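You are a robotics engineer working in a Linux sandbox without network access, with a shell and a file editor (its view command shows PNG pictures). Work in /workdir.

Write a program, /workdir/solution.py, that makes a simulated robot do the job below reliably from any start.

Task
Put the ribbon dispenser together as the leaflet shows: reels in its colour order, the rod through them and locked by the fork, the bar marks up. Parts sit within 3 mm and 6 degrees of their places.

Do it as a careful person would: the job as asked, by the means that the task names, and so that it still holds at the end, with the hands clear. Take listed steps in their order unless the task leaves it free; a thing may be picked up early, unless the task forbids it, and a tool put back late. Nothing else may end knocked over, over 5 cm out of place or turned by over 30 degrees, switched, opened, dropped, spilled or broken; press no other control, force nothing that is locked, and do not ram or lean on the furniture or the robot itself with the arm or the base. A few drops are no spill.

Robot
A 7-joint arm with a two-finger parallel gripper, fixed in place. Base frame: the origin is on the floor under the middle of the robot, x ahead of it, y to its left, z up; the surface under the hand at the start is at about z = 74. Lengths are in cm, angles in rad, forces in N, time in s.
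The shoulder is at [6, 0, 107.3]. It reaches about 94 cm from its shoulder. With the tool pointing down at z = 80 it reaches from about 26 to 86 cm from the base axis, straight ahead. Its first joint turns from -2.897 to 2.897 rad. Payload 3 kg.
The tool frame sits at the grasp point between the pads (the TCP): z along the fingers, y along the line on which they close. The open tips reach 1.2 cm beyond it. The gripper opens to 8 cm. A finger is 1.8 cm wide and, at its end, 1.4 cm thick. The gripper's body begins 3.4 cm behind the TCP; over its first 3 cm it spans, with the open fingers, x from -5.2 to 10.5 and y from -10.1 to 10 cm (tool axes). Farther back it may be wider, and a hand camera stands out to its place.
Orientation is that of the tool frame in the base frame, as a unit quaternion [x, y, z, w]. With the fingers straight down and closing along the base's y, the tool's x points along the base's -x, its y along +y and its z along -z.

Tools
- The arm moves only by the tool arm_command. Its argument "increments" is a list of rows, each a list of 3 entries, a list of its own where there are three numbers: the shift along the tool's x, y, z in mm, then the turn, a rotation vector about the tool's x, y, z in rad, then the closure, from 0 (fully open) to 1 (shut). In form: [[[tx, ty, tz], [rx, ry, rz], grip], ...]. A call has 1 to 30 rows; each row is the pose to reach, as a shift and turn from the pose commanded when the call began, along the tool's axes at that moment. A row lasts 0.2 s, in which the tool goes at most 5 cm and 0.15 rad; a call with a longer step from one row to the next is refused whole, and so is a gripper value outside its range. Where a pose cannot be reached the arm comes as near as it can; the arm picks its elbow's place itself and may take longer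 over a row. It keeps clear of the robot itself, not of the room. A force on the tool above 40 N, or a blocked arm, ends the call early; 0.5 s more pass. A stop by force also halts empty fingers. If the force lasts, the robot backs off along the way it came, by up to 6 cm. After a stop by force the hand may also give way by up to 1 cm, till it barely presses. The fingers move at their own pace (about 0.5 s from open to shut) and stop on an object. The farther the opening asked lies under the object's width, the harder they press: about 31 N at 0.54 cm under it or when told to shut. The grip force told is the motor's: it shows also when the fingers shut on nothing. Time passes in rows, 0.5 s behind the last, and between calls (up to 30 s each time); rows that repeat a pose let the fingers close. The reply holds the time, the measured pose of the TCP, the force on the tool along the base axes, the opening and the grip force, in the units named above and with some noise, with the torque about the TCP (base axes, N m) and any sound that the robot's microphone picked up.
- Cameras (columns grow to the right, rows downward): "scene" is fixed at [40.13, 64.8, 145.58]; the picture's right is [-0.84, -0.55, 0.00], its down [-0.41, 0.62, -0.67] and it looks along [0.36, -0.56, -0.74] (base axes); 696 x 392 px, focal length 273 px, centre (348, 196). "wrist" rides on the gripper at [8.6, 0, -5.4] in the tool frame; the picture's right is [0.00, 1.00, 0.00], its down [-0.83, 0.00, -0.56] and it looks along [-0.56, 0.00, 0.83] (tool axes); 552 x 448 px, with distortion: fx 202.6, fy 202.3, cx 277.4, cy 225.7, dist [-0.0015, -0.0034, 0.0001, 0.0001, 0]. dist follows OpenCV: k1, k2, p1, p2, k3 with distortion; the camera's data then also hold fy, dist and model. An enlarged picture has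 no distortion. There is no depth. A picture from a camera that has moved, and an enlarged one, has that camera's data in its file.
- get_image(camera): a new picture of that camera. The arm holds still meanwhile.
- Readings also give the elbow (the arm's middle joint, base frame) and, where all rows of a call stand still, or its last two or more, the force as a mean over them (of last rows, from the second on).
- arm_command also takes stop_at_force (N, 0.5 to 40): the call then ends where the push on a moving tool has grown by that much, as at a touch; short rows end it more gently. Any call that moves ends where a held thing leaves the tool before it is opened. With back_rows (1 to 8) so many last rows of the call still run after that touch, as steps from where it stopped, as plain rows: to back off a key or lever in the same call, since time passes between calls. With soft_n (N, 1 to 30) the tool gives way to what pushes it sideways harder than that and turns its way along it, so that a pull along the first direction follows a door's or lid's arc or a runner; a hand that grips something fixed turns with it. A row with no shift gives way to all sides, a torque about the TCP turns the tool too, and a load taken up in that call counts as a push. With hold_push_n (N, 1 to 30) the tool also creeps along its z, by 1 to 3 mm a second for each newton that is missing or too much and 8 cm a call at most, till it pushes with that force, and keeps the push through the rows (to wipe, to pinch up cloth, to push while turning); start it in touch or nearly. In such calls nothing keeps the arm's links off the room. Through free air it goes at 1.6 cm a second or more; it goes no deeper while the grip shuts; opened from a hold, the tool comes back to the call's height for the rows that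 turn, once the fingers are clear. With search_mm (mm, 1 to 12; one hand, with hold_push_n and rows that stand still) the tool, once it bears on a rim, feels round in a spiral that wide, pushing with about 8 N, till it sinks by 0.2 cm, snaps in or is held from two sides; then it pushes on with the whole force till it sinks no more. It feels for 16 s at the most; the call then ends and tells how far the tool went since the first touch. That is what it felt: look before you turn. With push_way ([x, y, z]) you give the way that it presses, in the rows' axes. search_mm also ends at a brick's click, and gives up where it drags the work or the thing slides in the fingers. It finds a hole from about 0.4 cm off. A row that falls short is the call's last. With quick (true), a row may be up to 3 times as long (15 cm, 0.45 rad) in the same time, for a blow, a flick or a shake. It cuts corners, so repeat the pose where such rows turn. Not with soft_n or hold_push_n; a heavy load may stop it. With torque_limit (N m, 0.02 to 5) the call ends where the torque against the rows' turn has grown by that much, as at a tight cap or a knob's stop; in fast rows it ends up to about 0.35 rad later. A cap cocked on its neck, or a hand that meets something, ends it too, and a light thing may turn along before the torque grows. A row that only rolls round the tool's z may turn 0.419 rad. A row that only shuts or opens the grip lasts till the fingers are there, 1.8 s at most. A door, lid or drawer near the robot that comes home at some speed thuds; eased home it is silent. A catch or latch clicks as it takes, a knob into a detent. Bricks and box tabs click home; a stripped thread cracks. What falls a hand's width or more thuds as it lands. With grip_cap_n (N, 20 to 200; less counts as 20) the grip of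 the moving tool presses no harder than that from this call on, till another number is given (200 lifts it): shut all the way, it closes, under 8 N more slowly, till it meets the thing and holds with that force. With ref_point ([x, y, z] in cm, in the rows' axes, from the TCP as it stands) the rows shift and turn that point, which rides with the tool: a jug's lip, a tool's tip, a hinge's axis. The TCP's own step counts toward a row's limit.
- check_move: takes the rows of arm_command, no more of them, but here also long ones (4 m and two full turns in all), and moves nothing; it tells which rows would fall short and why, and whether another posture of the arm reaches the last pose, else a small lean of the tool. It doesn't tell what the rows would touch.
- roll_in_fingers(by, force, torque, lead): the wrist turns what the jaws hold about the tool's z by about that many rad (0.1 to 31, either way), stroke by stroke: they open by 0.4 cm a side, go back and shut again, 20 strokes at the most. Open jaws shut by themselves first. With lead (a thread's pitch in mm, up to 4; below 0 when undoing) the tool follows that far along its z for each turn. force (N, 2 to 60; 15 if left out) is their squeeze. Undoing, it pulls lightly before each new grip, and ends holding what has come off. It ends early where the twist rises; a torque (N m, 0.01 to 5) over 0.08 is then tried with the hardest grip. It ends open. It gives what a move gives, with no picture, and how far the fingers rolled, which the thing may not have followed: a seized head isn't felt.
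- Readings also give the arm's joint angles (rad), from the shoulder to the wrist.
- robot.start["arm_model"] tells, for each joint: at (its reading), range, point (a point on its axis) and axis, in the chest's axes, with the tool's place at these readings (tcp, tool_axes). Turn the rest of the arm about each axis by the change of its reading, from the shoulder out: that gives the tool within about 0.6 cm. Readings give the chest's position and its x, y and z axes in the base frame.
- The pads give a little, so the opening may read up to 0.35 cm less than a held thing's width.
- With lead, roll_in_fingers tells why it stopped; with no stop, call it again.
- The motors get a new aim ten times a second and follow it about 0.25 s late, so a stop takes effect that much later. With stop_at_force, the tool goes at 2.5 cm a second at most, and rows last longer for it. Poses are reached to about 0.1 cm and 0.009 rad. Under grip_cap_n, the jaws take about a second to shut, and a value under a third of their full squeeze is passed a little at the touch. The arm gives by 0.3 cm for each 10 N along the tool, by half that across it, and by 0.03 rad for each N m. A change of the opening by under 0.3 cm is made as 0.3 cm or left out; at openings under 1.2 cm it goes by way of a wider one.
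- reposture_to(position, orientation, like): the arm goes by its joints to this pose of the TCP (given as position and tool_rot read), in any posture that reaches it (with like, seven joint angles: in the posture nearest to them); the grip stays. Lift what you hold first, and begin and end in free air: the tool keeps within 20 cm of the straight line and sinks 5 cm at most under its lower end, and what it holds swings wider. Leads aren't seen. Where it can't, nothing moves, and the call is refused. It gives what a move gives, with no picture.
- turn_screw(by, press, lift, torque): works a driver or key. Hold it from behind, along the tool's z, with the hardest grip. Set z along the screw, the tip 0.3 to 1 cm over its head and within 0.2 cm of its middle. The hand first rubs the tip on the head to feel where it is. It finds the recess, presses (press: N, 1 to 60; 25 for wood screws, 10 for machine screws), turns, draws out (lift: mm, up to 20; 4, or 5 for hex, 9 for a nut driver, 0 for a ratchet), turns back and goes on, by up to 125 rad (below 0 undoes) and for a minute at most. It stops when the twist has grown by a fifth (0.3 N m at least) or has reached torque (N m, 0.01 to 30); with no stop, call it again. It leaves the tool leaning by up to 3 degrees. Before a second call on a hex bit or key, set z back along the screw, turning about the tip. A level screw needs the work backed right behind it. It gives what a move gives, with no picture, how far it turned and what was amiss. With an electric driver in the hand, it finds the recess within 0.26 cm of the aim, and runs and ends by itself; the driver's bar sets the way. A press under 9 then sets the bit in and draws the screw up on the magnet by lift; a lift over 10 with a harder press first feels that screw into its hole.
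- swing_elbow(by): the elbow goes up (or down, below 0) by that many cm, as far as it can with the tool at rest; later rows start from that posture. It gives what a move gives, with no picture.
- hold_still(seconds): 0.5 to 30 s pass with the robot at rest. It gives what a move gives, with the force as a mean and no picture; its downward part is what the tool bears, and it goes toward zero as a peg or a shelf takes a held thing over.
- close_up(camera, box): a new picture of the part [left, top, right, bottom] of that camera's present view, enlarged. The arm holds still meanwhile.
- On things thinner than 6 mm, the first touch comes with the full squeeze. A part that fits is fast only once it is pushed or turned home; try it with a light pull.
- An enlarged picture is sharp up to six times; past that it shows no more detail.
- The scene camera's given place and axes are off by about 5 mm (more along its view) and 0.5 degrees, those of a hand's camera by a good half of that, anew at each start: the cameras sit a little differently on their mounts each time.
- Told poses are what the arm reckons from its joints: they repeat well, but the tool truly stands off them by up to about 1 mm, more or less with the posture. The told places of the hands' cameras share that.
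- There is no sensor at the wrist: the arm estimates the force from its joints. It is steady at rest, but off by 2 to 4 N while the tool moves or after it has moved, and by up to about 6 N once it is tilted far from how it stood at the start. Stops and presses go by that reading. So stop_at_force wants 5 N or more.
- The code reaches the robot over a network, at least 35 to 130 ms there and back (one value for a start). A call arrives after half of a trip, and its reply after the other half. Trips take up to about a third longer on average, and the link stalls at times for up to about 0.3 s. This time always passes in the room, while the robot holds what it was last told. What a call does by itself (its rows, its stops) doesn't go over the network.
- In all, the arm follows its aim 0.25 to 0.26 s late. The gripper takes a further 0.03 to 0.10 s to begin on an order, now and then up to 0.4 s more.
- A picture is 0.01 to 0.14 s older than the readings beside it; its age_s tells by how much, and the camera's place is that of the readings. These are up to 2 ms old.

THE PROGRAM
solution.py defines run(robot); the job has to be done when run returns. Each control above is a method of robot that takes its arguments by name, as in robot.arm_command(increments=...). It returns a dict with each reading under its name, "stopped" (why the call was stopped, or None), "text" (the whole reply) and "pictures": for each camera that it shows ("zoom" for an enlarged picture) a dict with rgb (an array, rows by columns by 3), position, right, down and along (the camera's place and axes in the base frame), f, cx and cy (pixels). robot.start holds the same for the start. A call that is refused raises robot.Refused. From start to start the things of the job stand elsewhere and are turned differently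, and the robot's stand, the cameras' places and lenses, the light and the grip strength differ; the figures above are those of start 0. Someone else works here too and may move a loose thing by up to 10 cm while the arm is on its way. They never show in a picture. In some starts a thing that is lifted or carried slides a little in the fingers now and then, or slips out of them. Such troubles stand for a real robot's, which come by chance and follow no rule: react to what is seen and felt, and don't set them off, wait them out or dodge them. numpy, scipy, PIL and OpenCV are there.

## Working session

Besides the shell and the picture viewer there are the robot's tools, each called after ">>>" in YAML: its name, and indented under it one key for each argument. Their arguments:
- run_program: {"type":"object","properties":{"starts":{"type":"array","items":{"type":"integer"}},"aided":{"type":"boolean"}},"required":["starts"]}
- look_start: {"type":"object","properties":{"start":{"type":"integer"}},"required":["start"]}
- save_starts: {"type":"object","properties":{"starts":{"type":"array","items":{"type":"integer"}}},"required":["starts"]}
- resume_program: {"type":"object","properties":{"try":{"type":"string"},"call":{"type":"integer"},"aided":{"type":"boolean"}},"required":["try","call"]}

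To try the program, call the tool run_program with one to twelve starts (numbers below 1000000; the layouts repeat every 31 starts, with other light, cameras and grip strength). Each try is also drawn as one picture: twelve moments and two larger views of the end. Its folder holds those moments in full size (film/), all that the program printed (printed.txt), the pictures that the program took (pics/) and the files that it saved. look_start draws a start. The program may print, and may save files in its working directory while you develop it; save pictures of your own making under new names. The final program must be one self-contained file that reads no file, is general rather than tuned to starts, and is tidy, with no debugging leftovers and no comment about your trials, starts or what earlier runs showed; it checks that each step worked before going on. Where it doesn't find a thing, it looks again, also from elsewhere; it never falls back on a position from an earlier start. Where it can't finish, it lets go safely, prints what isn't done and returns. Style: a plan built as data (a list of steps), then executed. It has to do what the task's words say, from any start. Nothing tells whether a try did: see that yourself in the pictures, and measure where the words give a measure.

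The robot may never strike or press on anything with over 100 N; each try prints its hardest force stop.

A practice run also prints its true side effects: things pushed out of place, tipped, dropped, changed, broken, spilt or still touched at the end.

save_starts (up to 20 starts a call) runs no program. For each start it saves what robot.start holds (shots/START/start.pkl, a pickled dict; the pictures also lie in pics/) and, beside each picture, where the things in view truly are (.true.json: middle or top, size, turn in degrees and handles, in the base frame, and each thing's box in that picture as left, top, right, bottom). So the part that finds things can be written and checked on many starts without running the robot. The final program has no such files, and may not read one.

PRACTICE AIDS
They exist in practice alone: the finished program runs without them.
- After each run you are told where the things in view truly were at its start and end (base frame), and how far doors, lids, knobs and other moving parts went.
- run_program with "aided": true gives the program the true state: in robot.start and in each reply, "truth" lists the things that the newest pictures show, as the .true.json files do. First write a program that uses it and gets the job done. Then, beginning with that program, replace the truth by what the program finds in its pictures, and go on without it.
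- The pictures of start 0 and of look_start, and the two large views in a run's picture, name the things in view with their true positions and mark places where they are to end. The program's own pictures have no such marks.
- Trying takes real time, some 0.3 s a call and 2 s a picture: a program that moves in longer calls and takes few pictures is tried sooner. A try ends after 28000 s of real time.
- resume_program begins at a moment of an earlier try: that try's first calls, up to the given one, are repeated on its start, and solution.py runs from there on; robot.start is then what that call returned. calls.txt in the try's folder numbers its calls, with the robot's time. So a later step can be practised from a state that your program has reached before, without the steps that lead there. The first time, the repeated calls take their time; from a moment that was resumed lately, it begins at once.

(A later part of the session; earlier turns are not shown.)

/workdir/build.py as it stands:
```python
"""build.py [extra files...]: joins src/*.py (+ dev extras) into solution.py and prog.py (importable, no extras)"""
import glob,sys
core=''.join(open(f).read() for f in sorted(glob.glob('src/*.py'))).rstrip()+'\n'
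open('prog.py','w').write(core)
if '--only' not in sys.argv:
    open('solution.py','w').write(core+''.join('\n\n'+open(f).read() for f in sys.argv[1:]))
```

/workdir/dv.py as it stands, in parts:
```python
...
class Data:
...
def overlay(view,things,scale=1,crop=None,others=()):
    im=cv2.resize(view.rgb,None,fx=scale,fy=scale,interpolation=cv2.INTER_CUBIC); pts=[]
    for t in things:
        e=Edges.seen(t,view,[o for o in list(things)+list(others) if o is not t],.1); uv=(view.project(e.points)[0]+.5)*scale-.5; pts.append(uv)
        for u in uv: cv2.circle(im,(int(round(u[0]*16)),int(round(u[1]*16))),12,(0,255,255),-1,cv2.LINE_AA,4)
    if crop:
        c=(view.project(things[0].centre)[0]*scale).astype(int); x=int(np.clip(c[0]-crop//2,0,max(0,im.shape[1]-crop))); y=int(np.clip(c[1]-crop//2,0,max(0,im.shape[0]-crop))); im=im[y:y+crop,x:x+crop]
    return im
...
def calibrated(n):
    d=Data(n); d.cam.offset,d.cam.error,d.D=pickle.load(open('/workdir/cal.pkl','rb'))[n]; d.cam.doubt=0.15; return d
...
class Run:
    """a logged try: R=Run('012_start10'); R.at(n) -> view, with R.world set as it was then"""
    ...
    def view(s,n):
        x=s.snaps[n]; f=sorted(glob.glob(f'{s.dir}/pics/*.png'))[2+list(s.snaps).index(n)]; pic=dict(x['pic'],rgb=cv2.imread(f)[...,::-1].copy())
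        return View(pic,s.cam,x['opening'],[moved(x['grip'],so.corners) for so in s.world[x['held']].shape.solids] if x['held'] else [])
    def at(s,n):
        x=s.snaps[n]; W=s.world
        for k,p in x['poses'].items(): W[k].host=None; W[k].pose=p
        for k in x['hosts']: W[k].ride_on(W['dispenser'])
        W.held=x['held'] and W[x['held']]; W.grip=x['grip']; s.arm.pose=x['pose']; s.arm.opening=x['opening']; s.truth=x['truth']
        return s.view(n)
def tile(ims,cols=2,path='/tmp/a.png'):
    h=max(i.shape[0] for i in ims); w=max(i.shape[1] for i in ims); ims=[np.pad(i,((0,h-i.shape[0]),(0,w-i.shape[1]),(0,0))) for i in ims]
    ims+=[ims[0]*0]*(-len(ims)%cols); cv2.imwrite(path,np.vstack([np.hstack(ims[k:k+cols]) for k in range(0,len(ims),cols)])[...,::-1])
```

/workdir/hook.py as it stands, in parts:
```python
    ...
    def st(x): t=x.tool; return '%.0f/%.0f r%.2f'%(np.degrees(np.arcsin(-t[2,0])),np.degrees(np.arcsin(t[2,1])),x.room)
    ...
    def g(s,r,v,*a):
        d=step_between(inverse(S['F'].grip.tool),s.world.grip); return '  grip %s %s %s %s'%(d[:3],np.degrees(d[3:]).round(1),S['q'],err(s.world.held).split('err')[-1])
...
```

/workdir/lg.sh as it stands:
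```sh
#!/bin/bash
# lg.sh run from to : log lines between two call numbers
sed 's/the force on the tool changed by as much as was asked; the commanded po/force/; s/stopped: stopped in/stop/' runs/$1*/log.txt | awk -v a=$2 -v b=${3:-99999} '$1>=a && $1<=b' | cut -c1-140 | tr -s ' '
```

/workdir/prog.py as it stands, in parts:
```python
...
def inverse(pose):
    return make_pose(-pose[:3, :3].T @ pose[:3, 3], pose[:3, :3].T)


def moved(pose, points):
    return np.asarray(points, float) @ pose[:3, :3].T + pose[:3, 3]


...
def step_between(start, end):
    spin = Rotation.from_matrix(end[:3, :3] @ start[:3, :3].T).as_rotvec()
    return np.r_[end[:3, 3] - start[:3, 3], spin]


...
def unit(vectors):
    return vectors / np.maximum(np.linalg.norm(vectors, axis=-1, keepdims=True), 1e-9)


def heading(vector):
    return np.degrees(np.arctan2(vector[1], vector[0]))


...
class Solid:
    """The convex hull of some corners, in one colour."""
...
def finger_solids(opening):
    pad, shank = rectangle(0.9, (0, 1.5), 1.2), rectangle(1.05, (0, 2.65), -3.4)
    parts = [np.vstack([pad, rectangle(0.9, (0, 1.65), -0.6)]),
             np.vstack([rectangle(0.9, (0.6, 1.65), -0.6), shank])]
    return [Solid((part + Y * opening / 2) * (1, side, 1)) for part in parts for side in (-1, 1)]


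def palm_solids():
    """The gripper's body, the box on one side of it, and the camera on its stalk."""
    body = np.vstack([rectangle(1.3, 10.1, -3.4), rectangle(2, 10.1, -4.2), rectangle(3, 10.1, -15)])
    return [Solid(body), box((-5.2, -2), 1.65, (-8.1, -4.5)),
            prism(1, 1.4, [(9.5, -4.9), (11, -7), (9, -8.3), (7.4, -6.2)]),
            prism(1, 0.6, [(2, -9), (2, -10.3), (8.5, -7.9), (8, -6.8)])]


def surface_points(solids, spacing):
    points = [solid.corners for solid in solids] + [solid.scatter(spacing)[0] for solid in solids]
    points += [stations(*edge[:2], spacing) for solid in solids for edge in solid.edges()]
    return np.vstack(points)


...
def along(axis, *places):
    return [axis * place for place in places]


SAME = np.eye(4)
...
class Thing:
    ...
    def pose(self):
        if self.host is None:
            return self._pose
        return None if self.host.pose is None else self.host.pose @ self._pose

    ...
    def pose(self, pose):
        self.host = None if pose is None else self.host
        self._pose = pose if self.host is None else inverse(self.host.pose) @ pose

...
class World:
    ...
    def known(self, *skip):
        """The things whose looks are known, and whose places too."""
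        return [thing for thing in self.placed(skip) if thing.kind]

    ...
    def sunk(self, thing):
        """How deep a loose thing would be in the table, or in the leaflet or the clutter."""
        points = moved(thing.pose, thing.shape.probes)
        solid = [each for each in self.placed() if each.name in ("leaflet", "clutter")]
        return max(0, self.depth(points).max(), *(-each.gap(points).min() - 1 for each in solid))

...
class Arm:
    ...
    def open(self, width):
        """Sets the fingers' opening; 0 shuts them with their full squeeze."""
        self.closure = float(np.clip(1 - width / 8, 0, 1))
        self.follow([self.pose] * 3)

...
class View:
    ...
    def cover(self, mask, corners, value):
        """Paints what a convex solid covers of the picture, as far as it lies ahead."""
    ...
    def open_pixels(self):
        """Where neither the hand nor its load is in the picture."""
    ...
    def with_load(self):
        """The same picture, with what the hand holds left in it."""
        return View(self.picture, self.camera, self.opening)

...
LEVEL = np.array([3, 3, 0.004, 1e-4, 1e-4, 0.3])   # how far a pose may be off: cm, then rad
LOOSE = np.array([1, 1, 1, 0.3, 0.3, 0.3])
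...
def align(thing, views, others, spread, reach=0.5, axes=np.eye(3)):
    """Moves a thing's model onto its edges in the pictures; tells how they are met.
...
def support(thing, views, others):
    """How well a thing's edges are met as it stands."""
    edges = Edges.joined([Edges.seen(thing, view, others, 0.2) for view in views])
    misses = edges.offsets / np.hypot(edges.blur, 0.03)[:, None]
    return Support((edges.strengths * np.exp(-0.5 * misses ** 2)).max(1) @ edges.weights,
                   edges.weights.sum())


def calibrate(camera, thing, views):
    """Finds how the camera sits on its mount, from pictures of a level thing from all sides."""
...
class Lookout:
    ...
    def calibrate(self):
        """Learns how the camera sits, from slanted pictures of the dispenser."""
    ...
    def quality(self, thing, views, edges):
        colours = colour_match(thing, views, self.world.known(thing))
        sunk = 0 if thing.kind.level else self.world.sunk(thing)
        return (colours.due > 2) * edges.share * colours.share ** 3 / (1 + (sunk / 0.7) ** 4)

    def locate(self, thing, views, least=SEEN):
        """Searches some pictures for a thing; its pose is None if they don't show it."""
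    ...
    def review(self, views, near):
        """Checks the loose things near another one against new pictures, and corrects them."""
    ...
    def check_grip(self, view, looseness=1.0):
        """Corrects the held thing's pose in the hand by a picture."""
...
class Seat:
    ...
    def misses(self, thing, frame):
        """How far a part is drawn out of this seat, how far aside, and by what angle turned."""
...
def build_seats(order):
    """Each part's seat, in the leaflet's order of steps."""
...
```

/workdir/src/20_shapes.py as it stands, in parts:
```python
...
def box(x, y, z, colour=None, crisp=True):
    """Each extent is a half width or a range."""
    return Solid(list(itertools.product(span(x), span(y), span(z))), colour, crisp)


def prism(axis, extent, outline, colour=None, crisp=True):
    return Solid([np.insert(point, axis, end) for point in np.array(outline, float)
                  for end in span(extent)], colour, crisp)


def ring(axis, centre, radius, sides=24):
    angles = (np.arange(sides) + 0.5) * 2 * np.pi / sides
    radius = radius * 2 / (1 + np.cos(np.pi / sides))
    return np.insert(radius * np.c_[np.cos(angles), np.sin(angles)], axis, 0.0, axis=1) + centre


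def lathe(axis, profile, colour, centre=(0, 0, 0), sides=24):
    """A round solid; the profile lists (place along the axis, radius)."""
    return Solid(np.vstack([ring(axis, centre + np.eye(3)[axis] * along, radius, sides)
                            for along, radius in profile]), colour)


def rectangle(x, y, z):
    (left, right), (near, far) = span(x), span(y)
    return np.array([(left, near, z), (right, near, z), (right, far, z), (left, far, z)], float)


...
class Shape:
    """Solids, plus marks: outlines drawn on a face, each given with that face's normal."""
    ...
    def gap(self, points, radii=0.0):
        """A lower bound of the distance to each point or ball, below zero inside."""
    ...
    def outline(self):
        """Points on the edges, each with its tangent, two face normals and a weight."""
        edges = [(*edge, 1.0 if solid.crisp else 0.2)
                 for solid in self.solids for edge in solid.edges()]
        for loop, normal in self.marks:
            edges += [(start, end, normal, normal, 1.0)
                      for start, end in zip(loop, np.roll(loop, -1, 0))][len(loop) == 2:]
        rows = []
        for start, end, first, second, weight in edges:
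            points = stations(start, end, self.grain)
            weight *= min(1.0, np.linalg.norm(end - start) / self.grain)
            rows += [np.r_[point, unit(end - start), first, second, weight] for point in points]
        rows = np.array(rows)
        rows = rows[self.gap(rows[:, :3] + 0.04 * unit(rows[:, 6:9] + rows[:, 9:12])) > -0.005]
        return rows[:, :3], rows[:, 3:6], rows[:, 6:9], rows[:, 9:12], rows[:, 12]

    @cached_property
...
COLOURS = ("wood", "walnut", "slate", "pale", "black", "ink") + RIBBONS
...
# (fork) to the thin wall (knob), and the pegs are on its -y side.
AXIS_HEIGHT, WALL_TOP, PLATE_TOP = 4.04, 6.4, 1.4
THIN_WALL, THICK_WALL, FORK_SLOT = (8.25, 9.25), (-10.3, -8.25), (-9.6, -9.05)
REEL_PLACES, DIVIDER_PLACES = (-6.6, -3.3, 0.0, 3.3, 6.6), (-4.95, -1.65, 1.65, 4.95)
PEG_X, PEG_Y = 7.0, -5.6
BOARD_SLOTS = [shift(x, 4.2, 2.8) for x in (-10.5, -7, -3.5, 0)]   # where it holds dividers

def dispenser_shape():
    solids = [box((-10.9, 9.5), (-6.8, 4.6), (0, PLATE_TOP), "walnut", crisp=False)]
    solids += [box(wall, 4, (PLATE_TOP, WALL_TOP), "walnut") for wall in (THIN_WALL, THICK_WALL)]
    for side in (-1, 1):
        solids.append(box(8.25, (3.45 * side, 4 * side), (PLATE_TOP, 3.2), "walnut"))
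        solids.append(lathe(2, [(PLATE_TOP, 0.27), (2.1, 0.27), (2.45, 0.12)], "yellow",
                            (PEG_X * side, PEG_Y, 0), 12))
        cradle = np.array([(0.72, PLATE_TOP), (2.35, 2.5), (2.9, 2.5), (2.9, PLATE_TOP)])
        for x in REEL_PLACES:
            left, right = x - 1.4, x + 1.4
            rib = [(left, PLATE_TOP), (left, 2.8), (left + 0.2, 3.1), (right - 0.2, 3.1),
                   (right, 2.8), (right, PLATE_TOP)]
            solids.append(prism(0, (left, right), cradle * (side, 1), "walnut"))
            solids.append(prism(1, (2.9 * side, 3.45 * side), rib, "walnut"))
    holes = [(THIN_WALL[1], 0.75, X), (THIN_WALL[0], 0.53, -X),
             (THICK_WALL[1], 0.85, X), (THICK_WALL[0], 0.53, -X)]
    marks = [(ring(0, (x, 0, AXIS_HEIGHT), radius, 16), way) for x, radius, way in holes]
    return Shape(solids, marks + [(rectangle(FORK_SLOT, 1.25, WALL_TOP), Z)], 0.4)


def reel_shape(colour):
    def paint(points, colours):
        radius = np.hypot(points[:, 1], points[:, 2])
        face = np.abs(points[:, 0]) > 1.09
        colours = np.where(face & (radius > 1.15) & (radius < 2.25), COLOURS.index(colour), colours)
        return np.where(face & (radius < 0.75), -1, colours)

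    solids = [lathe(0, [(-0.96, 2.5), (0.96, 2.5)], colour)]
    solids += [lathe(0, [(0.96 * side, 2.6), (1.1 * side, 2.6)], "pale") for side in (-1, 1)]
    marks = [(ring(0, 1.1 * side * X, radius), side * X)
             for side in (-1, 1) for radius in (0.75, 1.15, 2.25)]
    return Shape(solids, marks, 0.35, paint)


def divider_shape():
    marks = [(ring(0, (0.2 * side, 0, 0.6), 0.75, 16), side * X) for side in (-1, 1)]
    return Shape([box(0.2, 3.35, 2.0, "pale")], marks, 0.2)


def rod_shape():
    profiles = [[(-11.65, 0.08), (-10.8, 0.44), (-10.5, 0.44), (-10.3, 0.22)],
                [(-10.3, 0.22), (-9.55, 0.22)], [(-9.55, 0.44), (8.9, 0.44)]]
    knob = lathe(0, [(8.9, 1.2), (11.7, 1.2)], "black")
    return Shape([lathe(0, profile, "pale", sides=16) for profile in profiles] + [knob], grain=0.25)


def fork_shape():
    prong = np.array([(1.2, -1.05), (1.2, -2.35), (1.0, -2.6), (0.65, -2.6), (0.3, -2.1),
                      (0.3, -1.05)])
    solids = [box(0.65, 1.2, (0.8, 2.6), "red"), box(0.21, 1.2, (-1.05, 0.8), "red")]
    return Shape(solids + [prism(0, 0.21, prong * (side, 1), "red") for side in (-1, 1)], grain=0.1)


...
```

View /tmp/a.png

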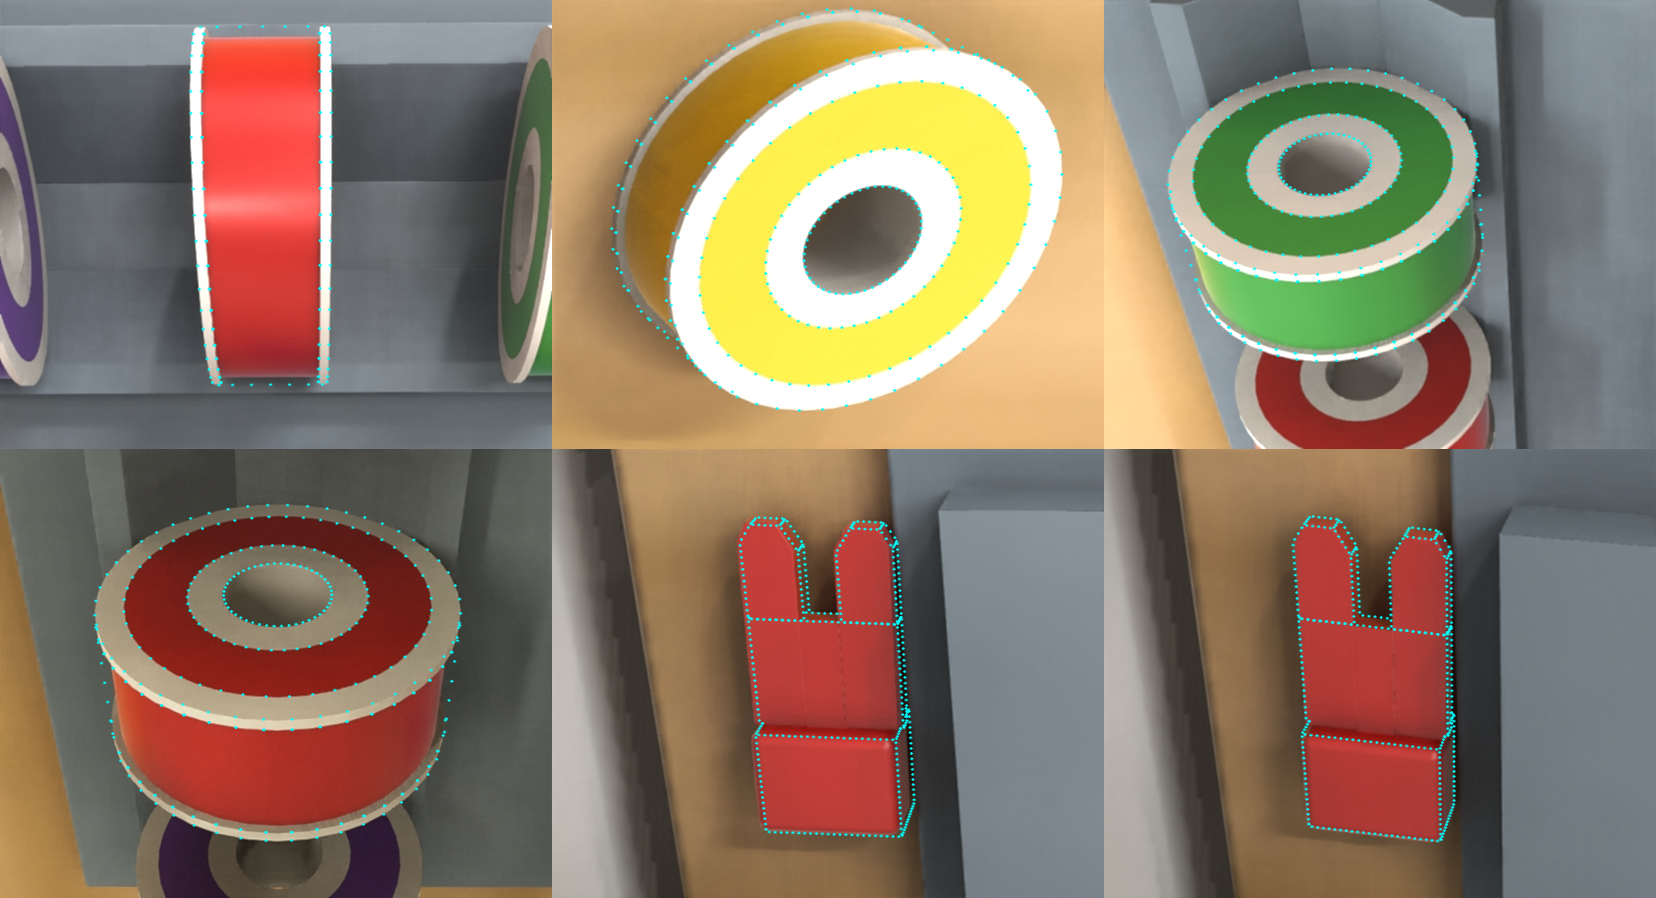

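```bash
cd /workdir && python3 - <<'E'
import re
p='src/20_shapes.py'; s=open(p).read()
def rep(a,b):
    global s
    assert s.count(a)==1,(s.count(a),a); s=s.replace(a,b)
rep('''        rows = np.array(rows)
        rows = rows[self.gap(rows[:, :3] + 0.04 * unit(rows[:, 6:9] + rows[:, 9:12])) > -0.005]
        return rows[:, :3], rows[:, 3:6], rows[:, 6:9], rows[:, 9:12], rows[:, 12]
''','''        points, tangents, first, second, weights = np.hsplit(np.array(rows), (3, 6, 9, 12))
        bare = np.ones(len(points), bool)
        for face, other in ((first, second), (second, first)):
            inward = unit(np.round(face * np.sum(face * other, 1, keepdims=True) - other, 6))
            bare &= self.gap(points + 0.03 * (face + inward)) > 0
        return points[bare], tangents[bare], first[bare], second[bare], weights[bare, 0]
''')
rep('''AXIS_HEIGHT, WALL_TOP, PLATE_TOP = 4.04, 6.4, 1.4
THIN_WALL, THICK_WALL, FORK_SLOT = (8.25, 9.25), (-10.3, -8.25), (-9.6, -9.05)
REEL_PLACES, DIVIDER_PLACES = (-6.6, -3.3, 0.0, 3.3, 6.6), (-4.95, -1.65, 1.65, 4.95)
''','''AXIS_HEIGHT, WALL_TOP, PLATE_TOP = 4.02, 6.4, 1.4
THIN_WALL, THICK_WALL, FORK_SLOT = (8.3, 9.3), (-10.38, -8.3), (-9.65, -9.15)
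REEL_PLACES, DIVIDER_PLACES = (-6.8, -3.4, 0.0, 3.4, 6.8), (-5.1, -1.7, 1.7, 5.1)
''')
a=s.index('def dispenser_shape'); b=s.index('def divider_shape')
s=s[:a]+'''def dispenser_shape():
    solids = [box((-10.75, 9.5), (-6.73, 4.6), (0, PLATE_TOP), "walnut", crisp=False)]
    solids += [box(wall, 4, (PLATE_TOP, WALL_TOP), "walnut") for wall in (THIN_WALL, THICK_WALL)]
    cradle = np.array([(0.8, PLATE_TOP), (2.35, 2.48), (2.9, 2.48), (2.9, PLATE_TOP)])
    for side in (-1, 1):
        solids.append(box(8.3, (3.43 * side, 4 * side), (PLATE_TOP, 3.15), "walnut"))
        solids.append(lathe(2, [(PLATE_TOP, 0.27), (2.25, 0.27), (2.4, 0.16)], "yellow",
                            (PEG_X * side, PEG_Y, 0), 12))
        for x in REEL_PLACES:
            left, right = (np.sign(end) * 8.3 if abs(end) > 8 else end
                           for end in (x - 1.45, x + 1.45))
            rib = [(left, PLATE_TOP), (left, 2.85), (left + 0.2, 3.1), (right - 0.2, 3.1),
                   (right, 2.85), (right, PLATE_TOP)]
            solids.append(prism(0, (left, right), cradle * (side, 1), "walnut"))
            solids.append(prism(1, (2.9 * side, 3.43 * side), rib, "walnut"))
    holes = [(THIN_WALL[1], 0.75, X), (THIN_WALL[0], 0.51, -X),
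             (THICK_WALL[1], 0.85, X), (THICK_WALL[0], 0.53, -X)]
    marks = [(ring(0, (x, 0, AXIS_HEIGHT), radius, 16), way) for x, radius, way in holes]
    return Shape(solids, marks + [(rectangle(FORK_SLOT, 1.25, WALL_TOP), Z)], 0.4)


def reel_shape(colour):
    bore, hub, label = 0.78, 1.3, 2.2

    def paint(points, colours):
        radius = np.hypot(points[:, 1], points[:, 2])
        face = np.abs(points[:, 0]) > 1.09
        colours = np.where(face & (radius > hub) & (radius < label), COLOURS.index(colour), colours)
        return np.where(face & (radius < bore), -1, colours)

    solids = [lathe(0, [(-0.93, 2.45), (0.93, 2.45)], colour)]
    solids += [lathe(0, [(0.93 * side, 2.6), (1.1 * side, 2.6)], "pale") for side in (-1, 1)]
    marks = [(ring(0, 1.1 * side * X, radius), side * X)
             for side in (-1, 1) for radius in (bore, hub, label)]
    return Shape(solids, marks, 0.35, paint)


'''+s[b:]
rep('''    profiles = [[(-11.65, 0.08), (-10.8, 0.44), (-10.5, 0.44), (-10.3, 0.22)],
                [(-10.3, 0.22), (-9.55, 0.22)], [(-9.55, 0.44), (8.9, 0.44)]]
    knob = lathe(0, [(8.9, 1.2), (11.7, 1.2)], "black")
''','''    profiles = [[(-11.65, 0.1), (-10.7, 0.42), (-10.4, 0.42), (-10.2, 0.22)],
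                [(-10.2, 0.22), (-9.4, 0.22)], [(-9.4, 0.41), (8.87, 0.41)]]
    knob = lathe(0, [(8.87, 1.17), (11.68, 1.17)], "black")
''')
rep('''    prong = np.array([(1.2, -1.05), (1.2, -2.35), (1.0, -2.6), (0.65, -2.6), (0.3, -2.1),
                      (0.3, -1.05)])
    solids = [box(0.65, 1.2, (0.8, 2.6), "red"), box(0.21, 1.2, (-1.05, 0.8), "red")]
    return Shape(solids + [prism(0, 0.21, prong * (side, 1), "red") for side in (-1, 1)], grain=0.1)
''','''    prong = np.array([(1.2, -1.04), (1.2, -2.3), (1.0, -2.6), (0.55, -2.6), (0.3, -2.2),
                      (0.3, -1.04)])
    solids = [box(0.63, 1.18, (0.8, 2.6), "red"), box(0.2, 1.2, (-1.04, 0.8), "red")]
    return Shape(solids + [prism(0, 0.2, prong * (side, 1), "red") for side in (-1, 1)], grain=0.1)
''')
open(p,'w').write(s)
E
python3 build.py --only; cat > /tmp/v3.py <<'E'
import sys; sys.path.insert(0,'/workdir')
from dv import *
R=Run('013'); R.at(36); W=R.world; D=W['dispenser']
for t in W.things.values():
    if t.kind and t is not D and t.kind.level==False: pass
V=[R.view(n) for n in(12,14,16,18)]; print(calibrate(R.cam,D,V).share,D.pose[:3,3],heading(D.pose[:3,0])); P0=D.pose
for n in R.snaps:
    x=R.snaps[n]
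    if n>20 and n<362 and x['held'] and np.linalg.norm(x['pose'][:2,3]-P0[:2,3])<10:
        v=R.at(n); out=''
        for sp in(0.04*LEVEL,np.array([.1,.1,.06,1e-4,1e-4,.003])):
            D.pose=P0; e=align(D,[v],W.known(D),sp,.3); st=step_between(SAME,inverse(P0)@D.pose); out+=' %s yaw%5.2f e%.2f/%3d'%(st[:3].round(2),57.3*st[5],e.share,e.due)
        print(n,int(v.f),x['held'][:9],'%4d'%(heading((inverse(P0)@v.eye)[:3,2])),out)
E
python3 /tmp/v3.py
```

```text
0.6775671316120156 [38.873 44.753 73.969] 147.38353554447963
34 202 divider 1  179  [ 0.04 -0.04 -0.  ] yaw-0.19 e0.64/172 [ 0.04 -0.04  0.  ] yaw-0.16 e0.64/172
36 606 divider 1 -179  [ 0.03 -0.02 -0.  ] yaw-0.04 e0.63/ 51 [ 0.02 -0.02 -0.01] yaw-0.02 e0.64/ 51
60 202 divider 1    0  [0.   0.04 0.  ] yaw 0.05 e0.63/119 [-0.    0.03  0.01] yaw 0.03 e0.63/119
62 612 divider 1    1  [ 0.  0. -0.] yaw-0.01 e0.64/ 31 [ 0.01  0.   -0.01] yaw-0.02 e0.64/ 32
83 202 divider 2  179  [0.03 0.   0.  ] yaw 0.02 e0.65/169 [0.03 0.   0.02] yaw 0.02 e0.65/168
85 202 divider 2    0  [0.   0.01 0.  ] yaw 0.04 e0.60/133 [-0.    0.01  0.04] yaw 0.04 e0.61/132
87 643 divider 2    0  [-0.01 -0.02 -0.  ] yaw-0.03 e0.68/ 32 [-0.01 -0.02 -0.  ] yaw-0.03 e0.68/ 32
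109 202 divider 3    0  [-0.01  0.01  0.  ] yaw 0.05 e0.58/159 [-0.01  0.01  0.01] yaw 0.05 e0.58/159
111 606 divider 3    0  [-0.01 -0.01  0.  ] yaw-0.06 e0.73/ 27 [-0.01 -0.01  0.01] yaw-0.04 e0.73/ 27
134 202 divider 4    0  [-0.02  0.02  0.  ] yaw-0.01 e0.59/140 [-0.02  0.02  0.03] yaw-0.01 e0.60/139
136 612 divider 4    0  [-0.02  0.01 -0.  ] yaw-0.01 e0.66/ 34 [ 0.   -0.   -0.02] yaw-0.00 e0.69/ 34
159 202 red reel -179  [0.01 0.   0.  ] yaw 0.09 e0.59/127 [0.01 0.   0.03] yaw 0.06 e0.60/127
161 456 red reel  179  [ 0.03 -0.    0.  ] yaw 0.02 e0.63/ 34 [ 0.03 -0.01  0.01] yaw-0.01 e0.63/ 34
182 202 pink reel    0  [0.01 0.03 0.  ] yaw 0.20 e0.57/ 82 [0.   0.02 0.05] yaw 0.12 e0.59/ 82
184 448 pink reel    0  [-0.01 -0.    0.  ] yaw 0.05 e0.61/ 26 [-0.01 -0.01  0.01] yaw 0.03 e0.61/ 26
230 202 yellow re -179  [ 0.01 -0.01  0.  ] yaw 0.06 e0.62/112 [ 0.01 -0.01  0.02] yaw 0.04 e0.62/112
232 463 yellow re  179  [-0.  0.  0.] yaw-0.01 e0.50/ 34 [0.01 0.01 0.03] yaw-0.02 e0.51/ 34
255 202 green ree  179  [ 0.04 -0.01 -0.  ] yaw-0.01 e0.58/ 84 [ 0.04 -0.01  0.02] yaw-0.01 e0.58/ 84
257 448 green ree  179  [ 0.03  0.01 -0.  ] yaw-0.01 e0.62/ 29 [0.03 0.   0.  ] yaw-0.01 e0.62/ 29
274 202 green ree    0  [-0.03 -0.    0.  ] yaw 0.01 e0.51/110 [-0.03 -0.01  0.07] yaw 0.02 e0.56/109
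276 439 green ree    0  [0.01 0.02 0.  ] yaw-0.09 e0.56/ 30 [0.   0.01 0.01] yaw-0.04 e0.56/ 30
311 202 green ree    0  [-0.02 -0.04  0.  ] yaw 0.00 e0.53/107 [-0.02 -0.04  0.07] yaw 0.01 e0.58/106
313 454 green ree    0  [-0.03 -0.    0.  ] yaw-0.03 e0.64/ 30 [-0.04 -0.01  0.01] yaw-0.01 e0.64/ 30
331 202 green ree    0  [-0.03 -0.01  0.  ] yaw-0.02 e0.56/109 [-0.03 -0.02  0.05] yaw-0.01 e0.57/110
333 437 green ree    0  [0.   0.01 0.  ] yaw-0.14 e0.61/ 29 [-0.01  0.01  0.01] yaw-0.05 e0.62/ 29
356 202 blue reel  179  [ 0.01  0.   -0.  ] yaw-0.01 e0.59/ 57 [ 0.    0.   -0.02] yaw-0.00 e0.60/ 57
358 450 blue reel  178  [ 0.02 -0.01 -0.  ] yaw-0.08 e0.65/ 33 [ 0.02 -0.01  0.  ] yaw-0.05 e0.65/ 33
```

```bash
cd /workdir && cat > /tmp/v3.py <<'E'
import sys; sys.path.insert(0,'/workdir')
from dv import *
R=Run('013'); R.at(36); W=R.world; D=W['dispenser']
V=[R.view(n) for n in(12,14,16,18)]; calibrate(R.cam,D,V); P0=D.pose; seats=build_seats(['red','pink','yellow','green','blue'])
def e(T,key): return min((T.centre-t['centre'] for t in R.truth if key in t['name']),key=np.linalg.norm).round(2)
for name,a,b in(('divider 1',68,70),('divider 2',93,95),('divider 3',117,119),('divider 4',142,144),('red reel',167,169),('pink reel',190,192),('yellow reel',238,240),('green reel',263,265),('green reel',282,284),('green reel',319,321),('green reel',339,341),('blue reel',364,366)):
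    v=[R.at(a),R.view(b)]; T=W[name]; D.pose=P0; T.pose=P0@seats[name].pose; R.look.locate(T,v); R.look.review(v,T)
    print(name,np.round(seats[name].misses(T,D.pose),2),(inverse(D.pose)@T.pose)[:3,3]-seats[name].pose[:3,3],e(T,name[-4:] if 'reel' in name else 'divider'),round(R.look.quality(T,v,support(T,v,W.known(T))),2))
T=W['rod']
for a,b,c in((368,370,373),(380,382,385),(411,413,416),(426,428,431),(441,443,None)):
    v=[R.at(a),R.view(b)]; ok=R.look.locate(T,v)
    if not ok: print(a,'no'); continue
    print(a,e(T,'rod'),'pitch %.2f'%np.degrees(np.arcsin(T.pose[2,0])),'sunk %.2f'%W.sunk(T),'q%.2f'%R.look.quality(T,v,support(T,v,W.known(T))),end=' | ')
    if c: v3=R.view(c); align(T,[v3,*v],W.known(T),.15*LOOSE,.4); print(e(T,'rod'),'pitch %.2f'%np.degrees(np.arcsin(T.pose[2,0])),[t['foot_top_z'] for t in R.truth if 'rod' in t['name']])
print()
for n in(394,400):
    v=R.at(n); R.look.check_grip(v); g=W.grip; print(g[:3,3]+7.4*g[:3,0],g[:3,0]*57.3)
E
python3 /tmp/v3.py
```

```text
divider 1 [0.   0.07 0.37] [ 0.034 -0.063  0.003] [-0.03 -0.01 -0.03] 0.46
divider 2 [0.01 0.06 0.33] [-0.05 -0.04  0.01] [-0.04  0.04 -0.02] 0.72
divider 3 [-0.    0.08  0.24] [-0.053 -0.054 -0.003] [-0.01 -0.02 -0.03] 0.71
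divider 4 [-0.02  0.02  0.59] [-0.007 -0.021 -0.016] [-0.01 -0.   -0.05] 0.68
red reel [-0.02  0.08  0.31] [ 0.078  0.014 -0.02 ] [-0.08  0.03 -0.03] 0.46
pink reel [-0.04  0.06  0.43] [-0.059  0.004 -0.04 ] [-0.02  0.01 -0.05] 0.51
yellow reel [-0.05  0.07  0.93] [-0.064 -0.022 -0.047] [ 0.02  0.03 -0.16] 0.4
green reel [-0.02  0.03  0.33] [ 0.035  0.004 -0.025] [-0.05 -0.02 -0.04] 0.48
green reel [-0.08  0.05  0.26] [-0.013  0.046 -0.083] [-0.01 -0.08 -0.09] 0.48
green reel [-0.08  0.15  0.29] [-0.148  0.029 -0.078] [ 0.02 -0.03 -0.09] 0.54
green reel [-0.04  0.01  0.32] [-0.009  0.011 -0.036] [ 0.02 -0.03 -0.05] 0.52
blue reel [-0.01  0.15  0.52] [-0.15  -0.028 -0.006] [-0.    0.03 -0.02] 0.44
368 [-0.07  0.08 -0.1 ] pitch -0.15 sunk 0.00 q0.72 | [-0.07  0.08 -0.07] pitch -0.31 [[75.6, 78.0]]
380 [-0.02  0.03 -0.16] pitch 5.50 sunk 0.00 q0.73 | [-0.04  0.04 -0.13] pitch 5.57 [[74.1, 78.7]]
411 [ 0.09  0.04 -0.37] pitch 3.31 sunk 0.49 q0.32 | [ 0.08 -0.01 -0.21] pitch 2.61 [[73.2, 76.6]]
426 [-0.01 -0.05 -0.15] pitch 1.72 sunk 0.10 q0.32 | [-0.02 -0.06 -0.09] pitch 1.71 [[73.0, 76.7]]
441 [-0.05 -0.14 -0.35] pitch 3.33 sunk 0.46 q0.27 | 
[ 0.017 -0.012  0.974] [-57.104   0.04    4.74 ]
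[0.125 0.061 0.919] [-57.195   0.586   3.421]
```

```bash
cd /workdir && ./lg.sh 013 20 365 | grep -E "grip|took" | head -40; cat > /tmp/v3.py <<'E'
import sys; sys.path.insert(0,'/workdir')
from dv import *
R=Run('013'); R.at(36); W=R.world; D=W['dispenser']
V=[R.view(n) for n in(12,14,16,18)]; calibrate(R.cam,D,V); T=W['rod']; ims=[]
for n in(394,400):
    v=R.at(n); print(W.grip[:3,3]+7.4*W.grip[:3,0],W.grip[:3,0]*57.3); R.look.check_grip(v); v=v.with_load(); ims.append(overlay(v,[T],3.5)[:,740:1200]); ims.append(cv2.resize(v.rgb*(.6+.4*v.open_pixels[...,None]),None,fx=3.5,fy=3.5,interpolation=cv2.INTER_CUBIC).clip(0,255).astype(np.uint8)[:,740:1200])
tile([i[:1450] for i in ims],4)
E
python3 /tmp/v3.py
```

```text
 32 65 took 6.64
 34 70 grip [-0.09 -0.03 -0.02] [1. 1.1 0. ] q0.79(e0.86) [ 0.04 -0.04 -0.08]
 36 72 grip [-0.09 -0.03 -0.02] [1. 0.6 0.1] q0.74(e0.85) [ 0.02 0.03 -0.05]
 60 106 grip [-0.02 -0.01 -0. ] [ 0.3 0. -0. ] q0.67(e0.77) [-0.08 0.03 -0.15]
 62 108 grip [-0.01 -0.01 -0.01] [ 0.3 -0.2 0.1] q0.59(e0.76) [-0.01 0.03 -0.09]
 81 138 took 6.63
 83 144 grip [-0.07 -0. 0.53] [ 0.1 1. -0. ] q0.76(e0.87) [ 0.01 -0.03 -0.02]
 85 149 grip [-0.04 -0.01 0.03] [ 0. -0.1 -0. ] q0.66(e0.76) [-0.05 0.09 -0.13]
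 87 151 grip [-0.02 -0.01 0.02] [-0.1 -0.3 -0. ] q0.66(e0.76) [-0.04 0.04 -0.1 ]
 107 184 took 6.68
 109 188 grip [-0. -0.01 0.02] [0.1 1.5 0.2] q0.68(e0.77) [-0.03 0.08 -0.15]
 111 191 grip [ 0.02 -0.02 0. ] [0.1 1.2 0.1] q0.67(e0.78) [ 0. 0.08 -0.06]
 131 225 took 6.63
 134 230 grip [-0.02 -0.02 0.08] [0.3 1.5 0.1] q0.64(e0.76) [-0.02 0.08 -0.08]
 136 232 grip [-0.02 -0.02 0.08] [0.3 1.2 0.1] q0.74(e0.84) [-0.02 0.08 -0.1 ]
 155 265 took 5.10
 159 270 grip [-0.02 -0.01 0.03] [ 0.1 -0.4 -0.3] q0.25(e0.45) [ 0.02 0.03 -0.03]
 161 272 grip [-0.03 -0.03 0.04] [ 0.1 0.5 -0.7] q0.22(e0.40) [-0.04 -0.04 -0.05]
 180 305 took 5.10
 182 307 grip [ 0. -0.02 0. ] [-0.1 0. 0. ] q0.42(e0.55) [-0.08 0.04 -0.14]
 184 309 grip [ 0.01 -0.02 -0.02] [-0.1 0.5 -0.3] q0.33(e0.44) [-0.01 0.1 -0.11]
 205 348 took 5.12
 227 390 took 5.05
 230 394 grip [-0.14 -0.03 0.14] [-0.1 -0.4 0.3] q0.33(e0.43) [ 0.02 -0.05 -0.16]
 232 395 grip [-0.1 -0.02 0.1 ] [-0.1 0.1 0.1] q0.31(e0.41) [ 0.03 -0.01 -0.05]
 251 429 took 5.10
 255 435 grip [-0.22 -0.01 0.02] [0.1 2.2 0.1] q0.32(e0.48) [ 0.15 -0.06 -0.17]
 257 437 grip [-0.26 -0.02 0.04] [0.1 2.9 0.1] q0.31(e0.46) [ 0.13 -0.15 -0.27]
 272 465 took 5.13
 274 470 grip [ 0.17 -0.02 0.07] [-0. 5.4 -0.5] q0.31(e0.50) [-0.04 0.07 -0.07]
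 276 472 grip [ 0.18 -0.01 0.05] [-0. 6.1 -0.3] q0.29(e0.45) [-0.1 0.08 -0.1 ]
 291 501 took 5.12
 308 533 took 5.10
 311 536 grip [-0.17 -0.02 0.02] [-0.1 -0.4 0. ] q0.34(e0.53) [-0.09 0.04 -0.05]
 313 538 grip [-0.14 -0.01 0.01] [-0.1 -0.4 0.2] q0.22(e0.42) [-0.02 0.08 -0.14]
 328 564 took 5.12
 331 571 grip [ 0.16 -0.02 0.04] [-0. 5.4 -0.1] q0.33(e0.52) [-0.09 0.03 -0.11]
 333 572 grip [ 0.17 -0.02 0.02] [-0.1 6.4 -0.2] q0.30(e0.46) [-0.06 0.06 -0.06]
 353 605 took 5.10
 356 610 grip [-0.12 -0.02 0.03] [-0. 0.2 -0.3] q0.33(e0.48) [ 0.01 -0.04 -0.17]
[ 0.  -0.   0.3] [-57.3   0.    0. ]
[ 0.086 -0.016  0.281] [-57.275   0.246  -1.686]
```

View /tmp/a.png

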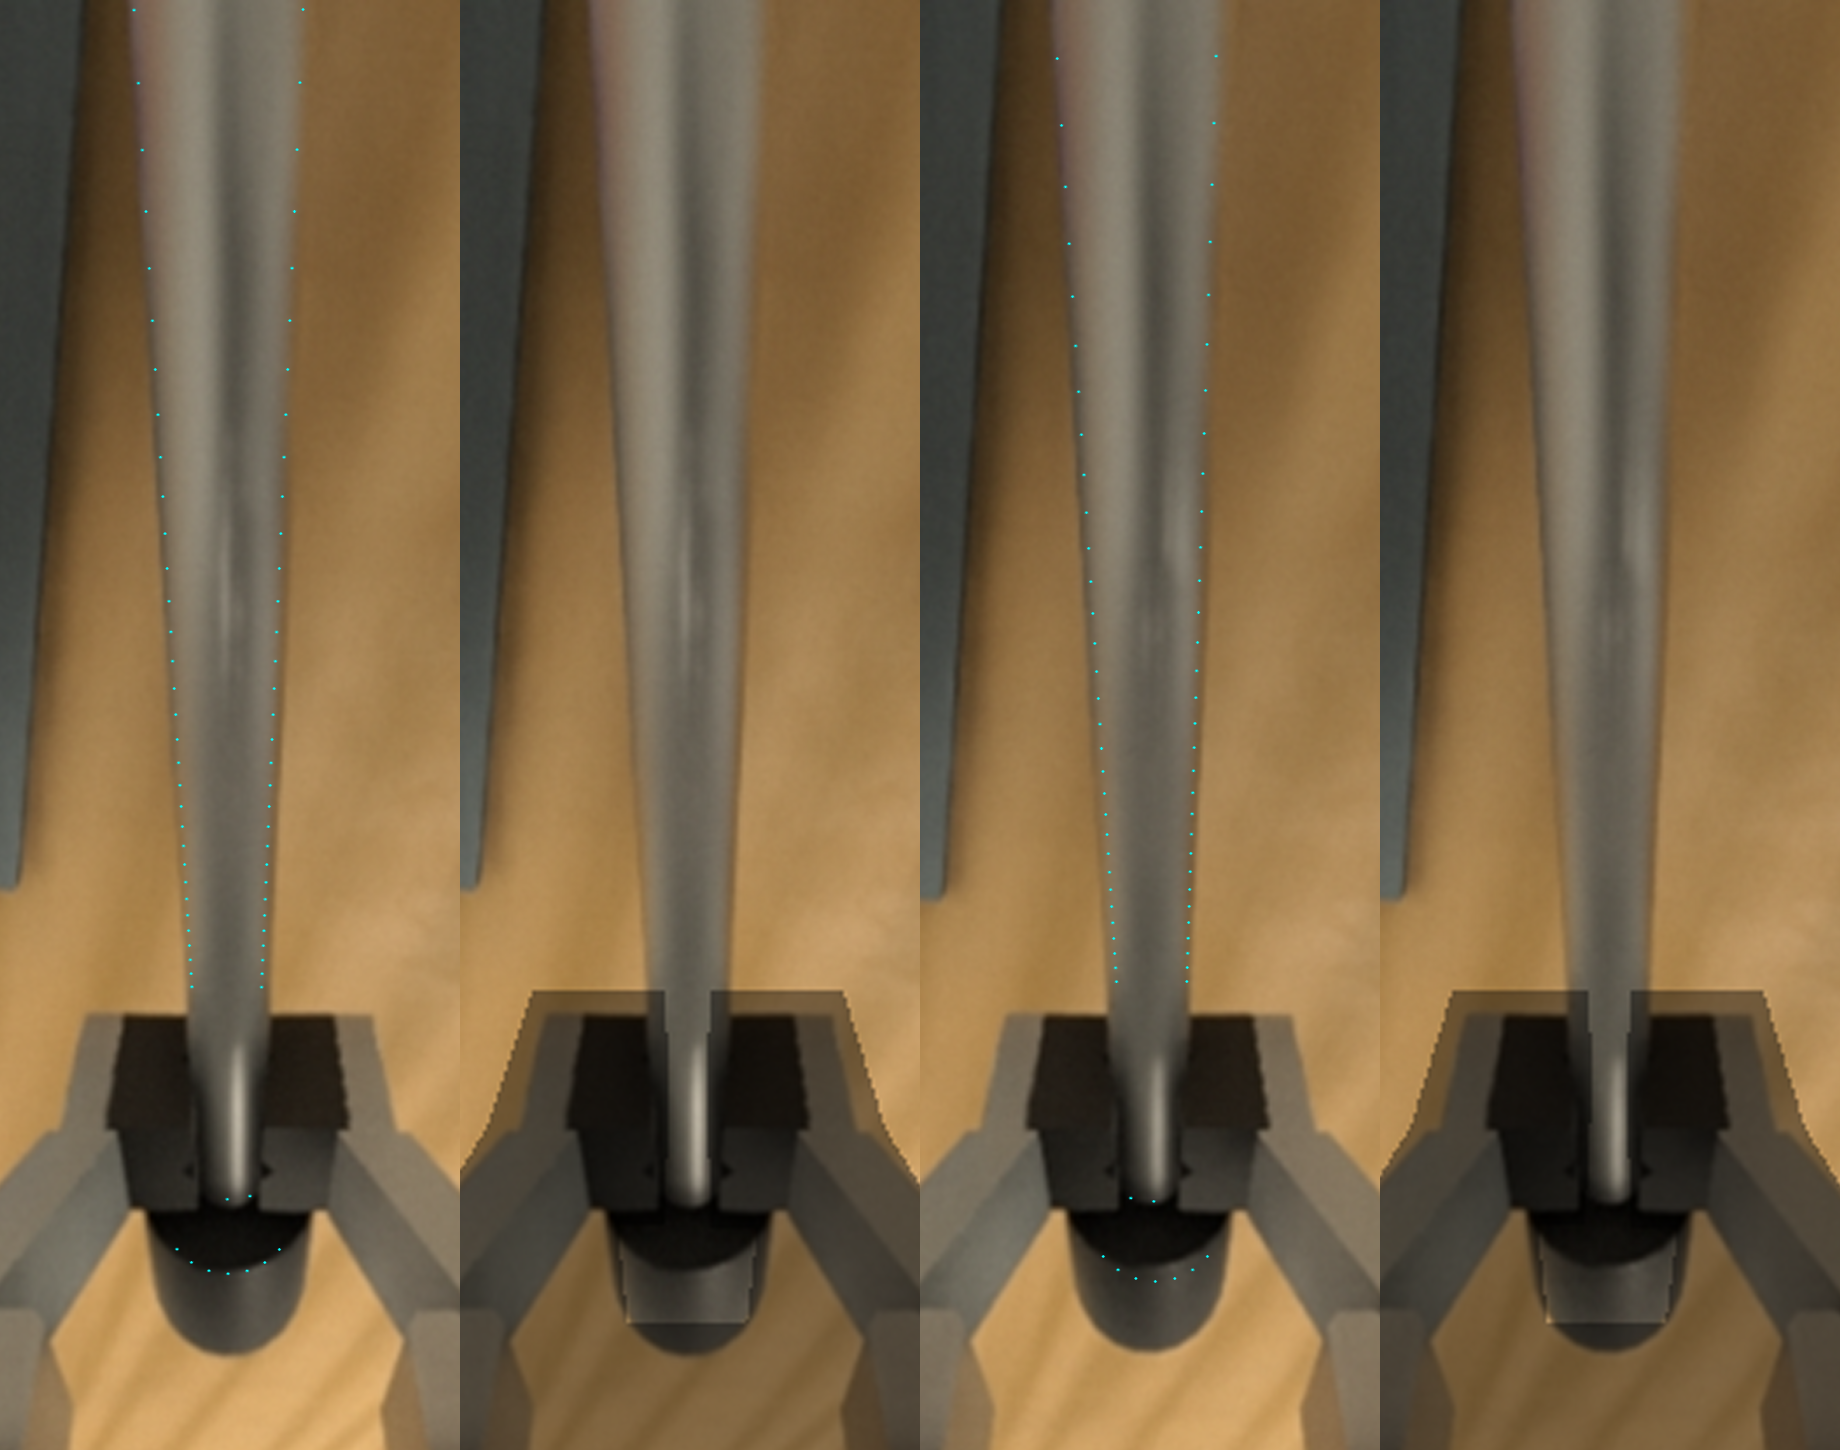

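```bash
cd /workdir && cat > ed.py <<'E'
"""ed(path)(old,new) edits in place"""
import glob
def ed(prefix):
    p=glob.glob(f'/workdir/src/{prefix}*')[0]
    def rep(a,b):
        s=open(p).read(); assert s.count(a)==1,(p,s.count(a),a); open(p,'w').write(s.replace(a,b))
    def block(first,upto,b):
        s=open(p).read(); assert s.count(first)==1,(p,s.count(first),first); i=s.index(first); j=s.index(upto,i+1) if upto else len(s); open(p,'w').write(s[:i]+b+s[j:])
    rep.block=block
    return rep
E
python3 - <<'E'
from ed import ed
r=ed('20')
r("rectangle(1.05, (0, 2.65), -3.4)","rectangle(1.05, (0.8, 2.65), -3.4)")
r('''def palm_solids():
    """The gripper's body, the box on one side of it, and the camera on its stalk."""
    body = np.vstack([rectangle(1.3, 10.1, -3.4), rectangle(2, 10.1, -4.2), rectangle(3, 10.1, -15)])
    return [Solid(body), box((-5.2, -2), 1.65, (-8.1, -4.5)),
            prism(1, 1.4, [(9.5, -4.9), (11, -7), (9, -8.3), (7.4, -6.2)]),
            prism(1, 0.6, [(2, -9), (2, -10.3), (8.5, -7.9), (8, -6.8)])]


''','')
r('''FINGER_POINTS = surface_points(finger_solids(0.0)[1::2], 0.55)
PALM_POINTS = np.vstack([surface_points(palm_solids()[:1], 1.8),
                         surface_points(palm_solids()[1:], 1.0)])
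''','''# The gripper's body; the box on one side of it, and the camera with its stalk on the other.
BODY = Solid(np.vstack([rectangle(x, 10.1, z) for x, z in ((1.3, -3.4), (2, -4.2), (3, -15))]))
FITTINGS = [box((-5.2, -2), 1.65, (-8.1, -4.5)),
            prism(1, 1.4, [(9.5, -4.9), (11, -7), (9, -8.3), (7.4, -6.2)]),
            prism(1, 0.6, [(2, -9), (2, -10.3), (8.5, -7.9), (8, -6.8)])]
FINGER_POINTS = surface_points(finger_solids(0.0)[1::2], 0.55)
PALM_POINTS = np.vstack([surface_points([BODY], 1.8), surface_points(FITTINGS, 1.0)])
''')
r("Shape(finger_solids(opening) + palm_solids())","Shape([*finger_solids(opening), BODY, *FITTINGS])")
r=ed('50')
r('''        for corners in [solid.corners for solid in finger_solids(self.opening)] + list(self.load):
            self.cover(mask, moved(self.tool, corners), 0)
        mask[max(0, int(self.middle[1] + 0.765 * self.f)):] = 0
''','''        hand = [solid.corners for solid in (*finger_solids(self.opening), BODY)]
        for corners in (*hand, *self.load):
            self.cover(mask, moved(self.tool, corners), 0)
''')
r=ed('25')
r("box(8.9, 0.44, 0.3), along(X, 7.4, 5, 2.6)","box(8.9, 0.43, 0.3), along(X, 7.4, 5, 2.6)")
r("box(8.9, 0.44, 0.3), along(X, 7.4, 5, 1, -4)","box(8.9, 0.43, 0.3), along(X, 7.4, 5, 1, -4)")
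E
python3 build.py --only; cat > /tmp/v3.py <<'E'
import sys; sys.path.insert(0,'/workdir')
from dv import *
R=Run('013'); R.at(36); W=R.world; D=W['dispenser']
V=[R.view(n) for n in(12,14,16,18)]; calibrate(R.cam,D,V); T=W['rod']; ims=[]
for n in(394,400):
    v=R.at(n); R.look.check_grip(v); print(W.grip[:3,3]+7.4*W.grip[:3,0],W.grip[:3,0]*57.3); v=v.with_load(); o=overlay(v,[T],1.5); ims.append((o*cv2.resize(.6+.4*v.open_pixels,o.shape[1::-1])[...,None]).astype(np.uint8))
for n in(0,3,7,19):
    d=calibrated(n) if n!=3 else Data(n); v=d.views[0]; ims.append(cv2.resize((v.rgb*(.6+.4*v.open_pixels[...,None])).astype(np.uint8),None,fx=1.5,fy=1.5))
tile([i[330:] for i in ims],2)
E
python3 /tmp/v3.py
```

```text
[-0.054 -0.013  0.234] [-57.297   0.128   0.6  ]
[-0.17  -0.     0.345] [-57.3     0.163   0.041]
```

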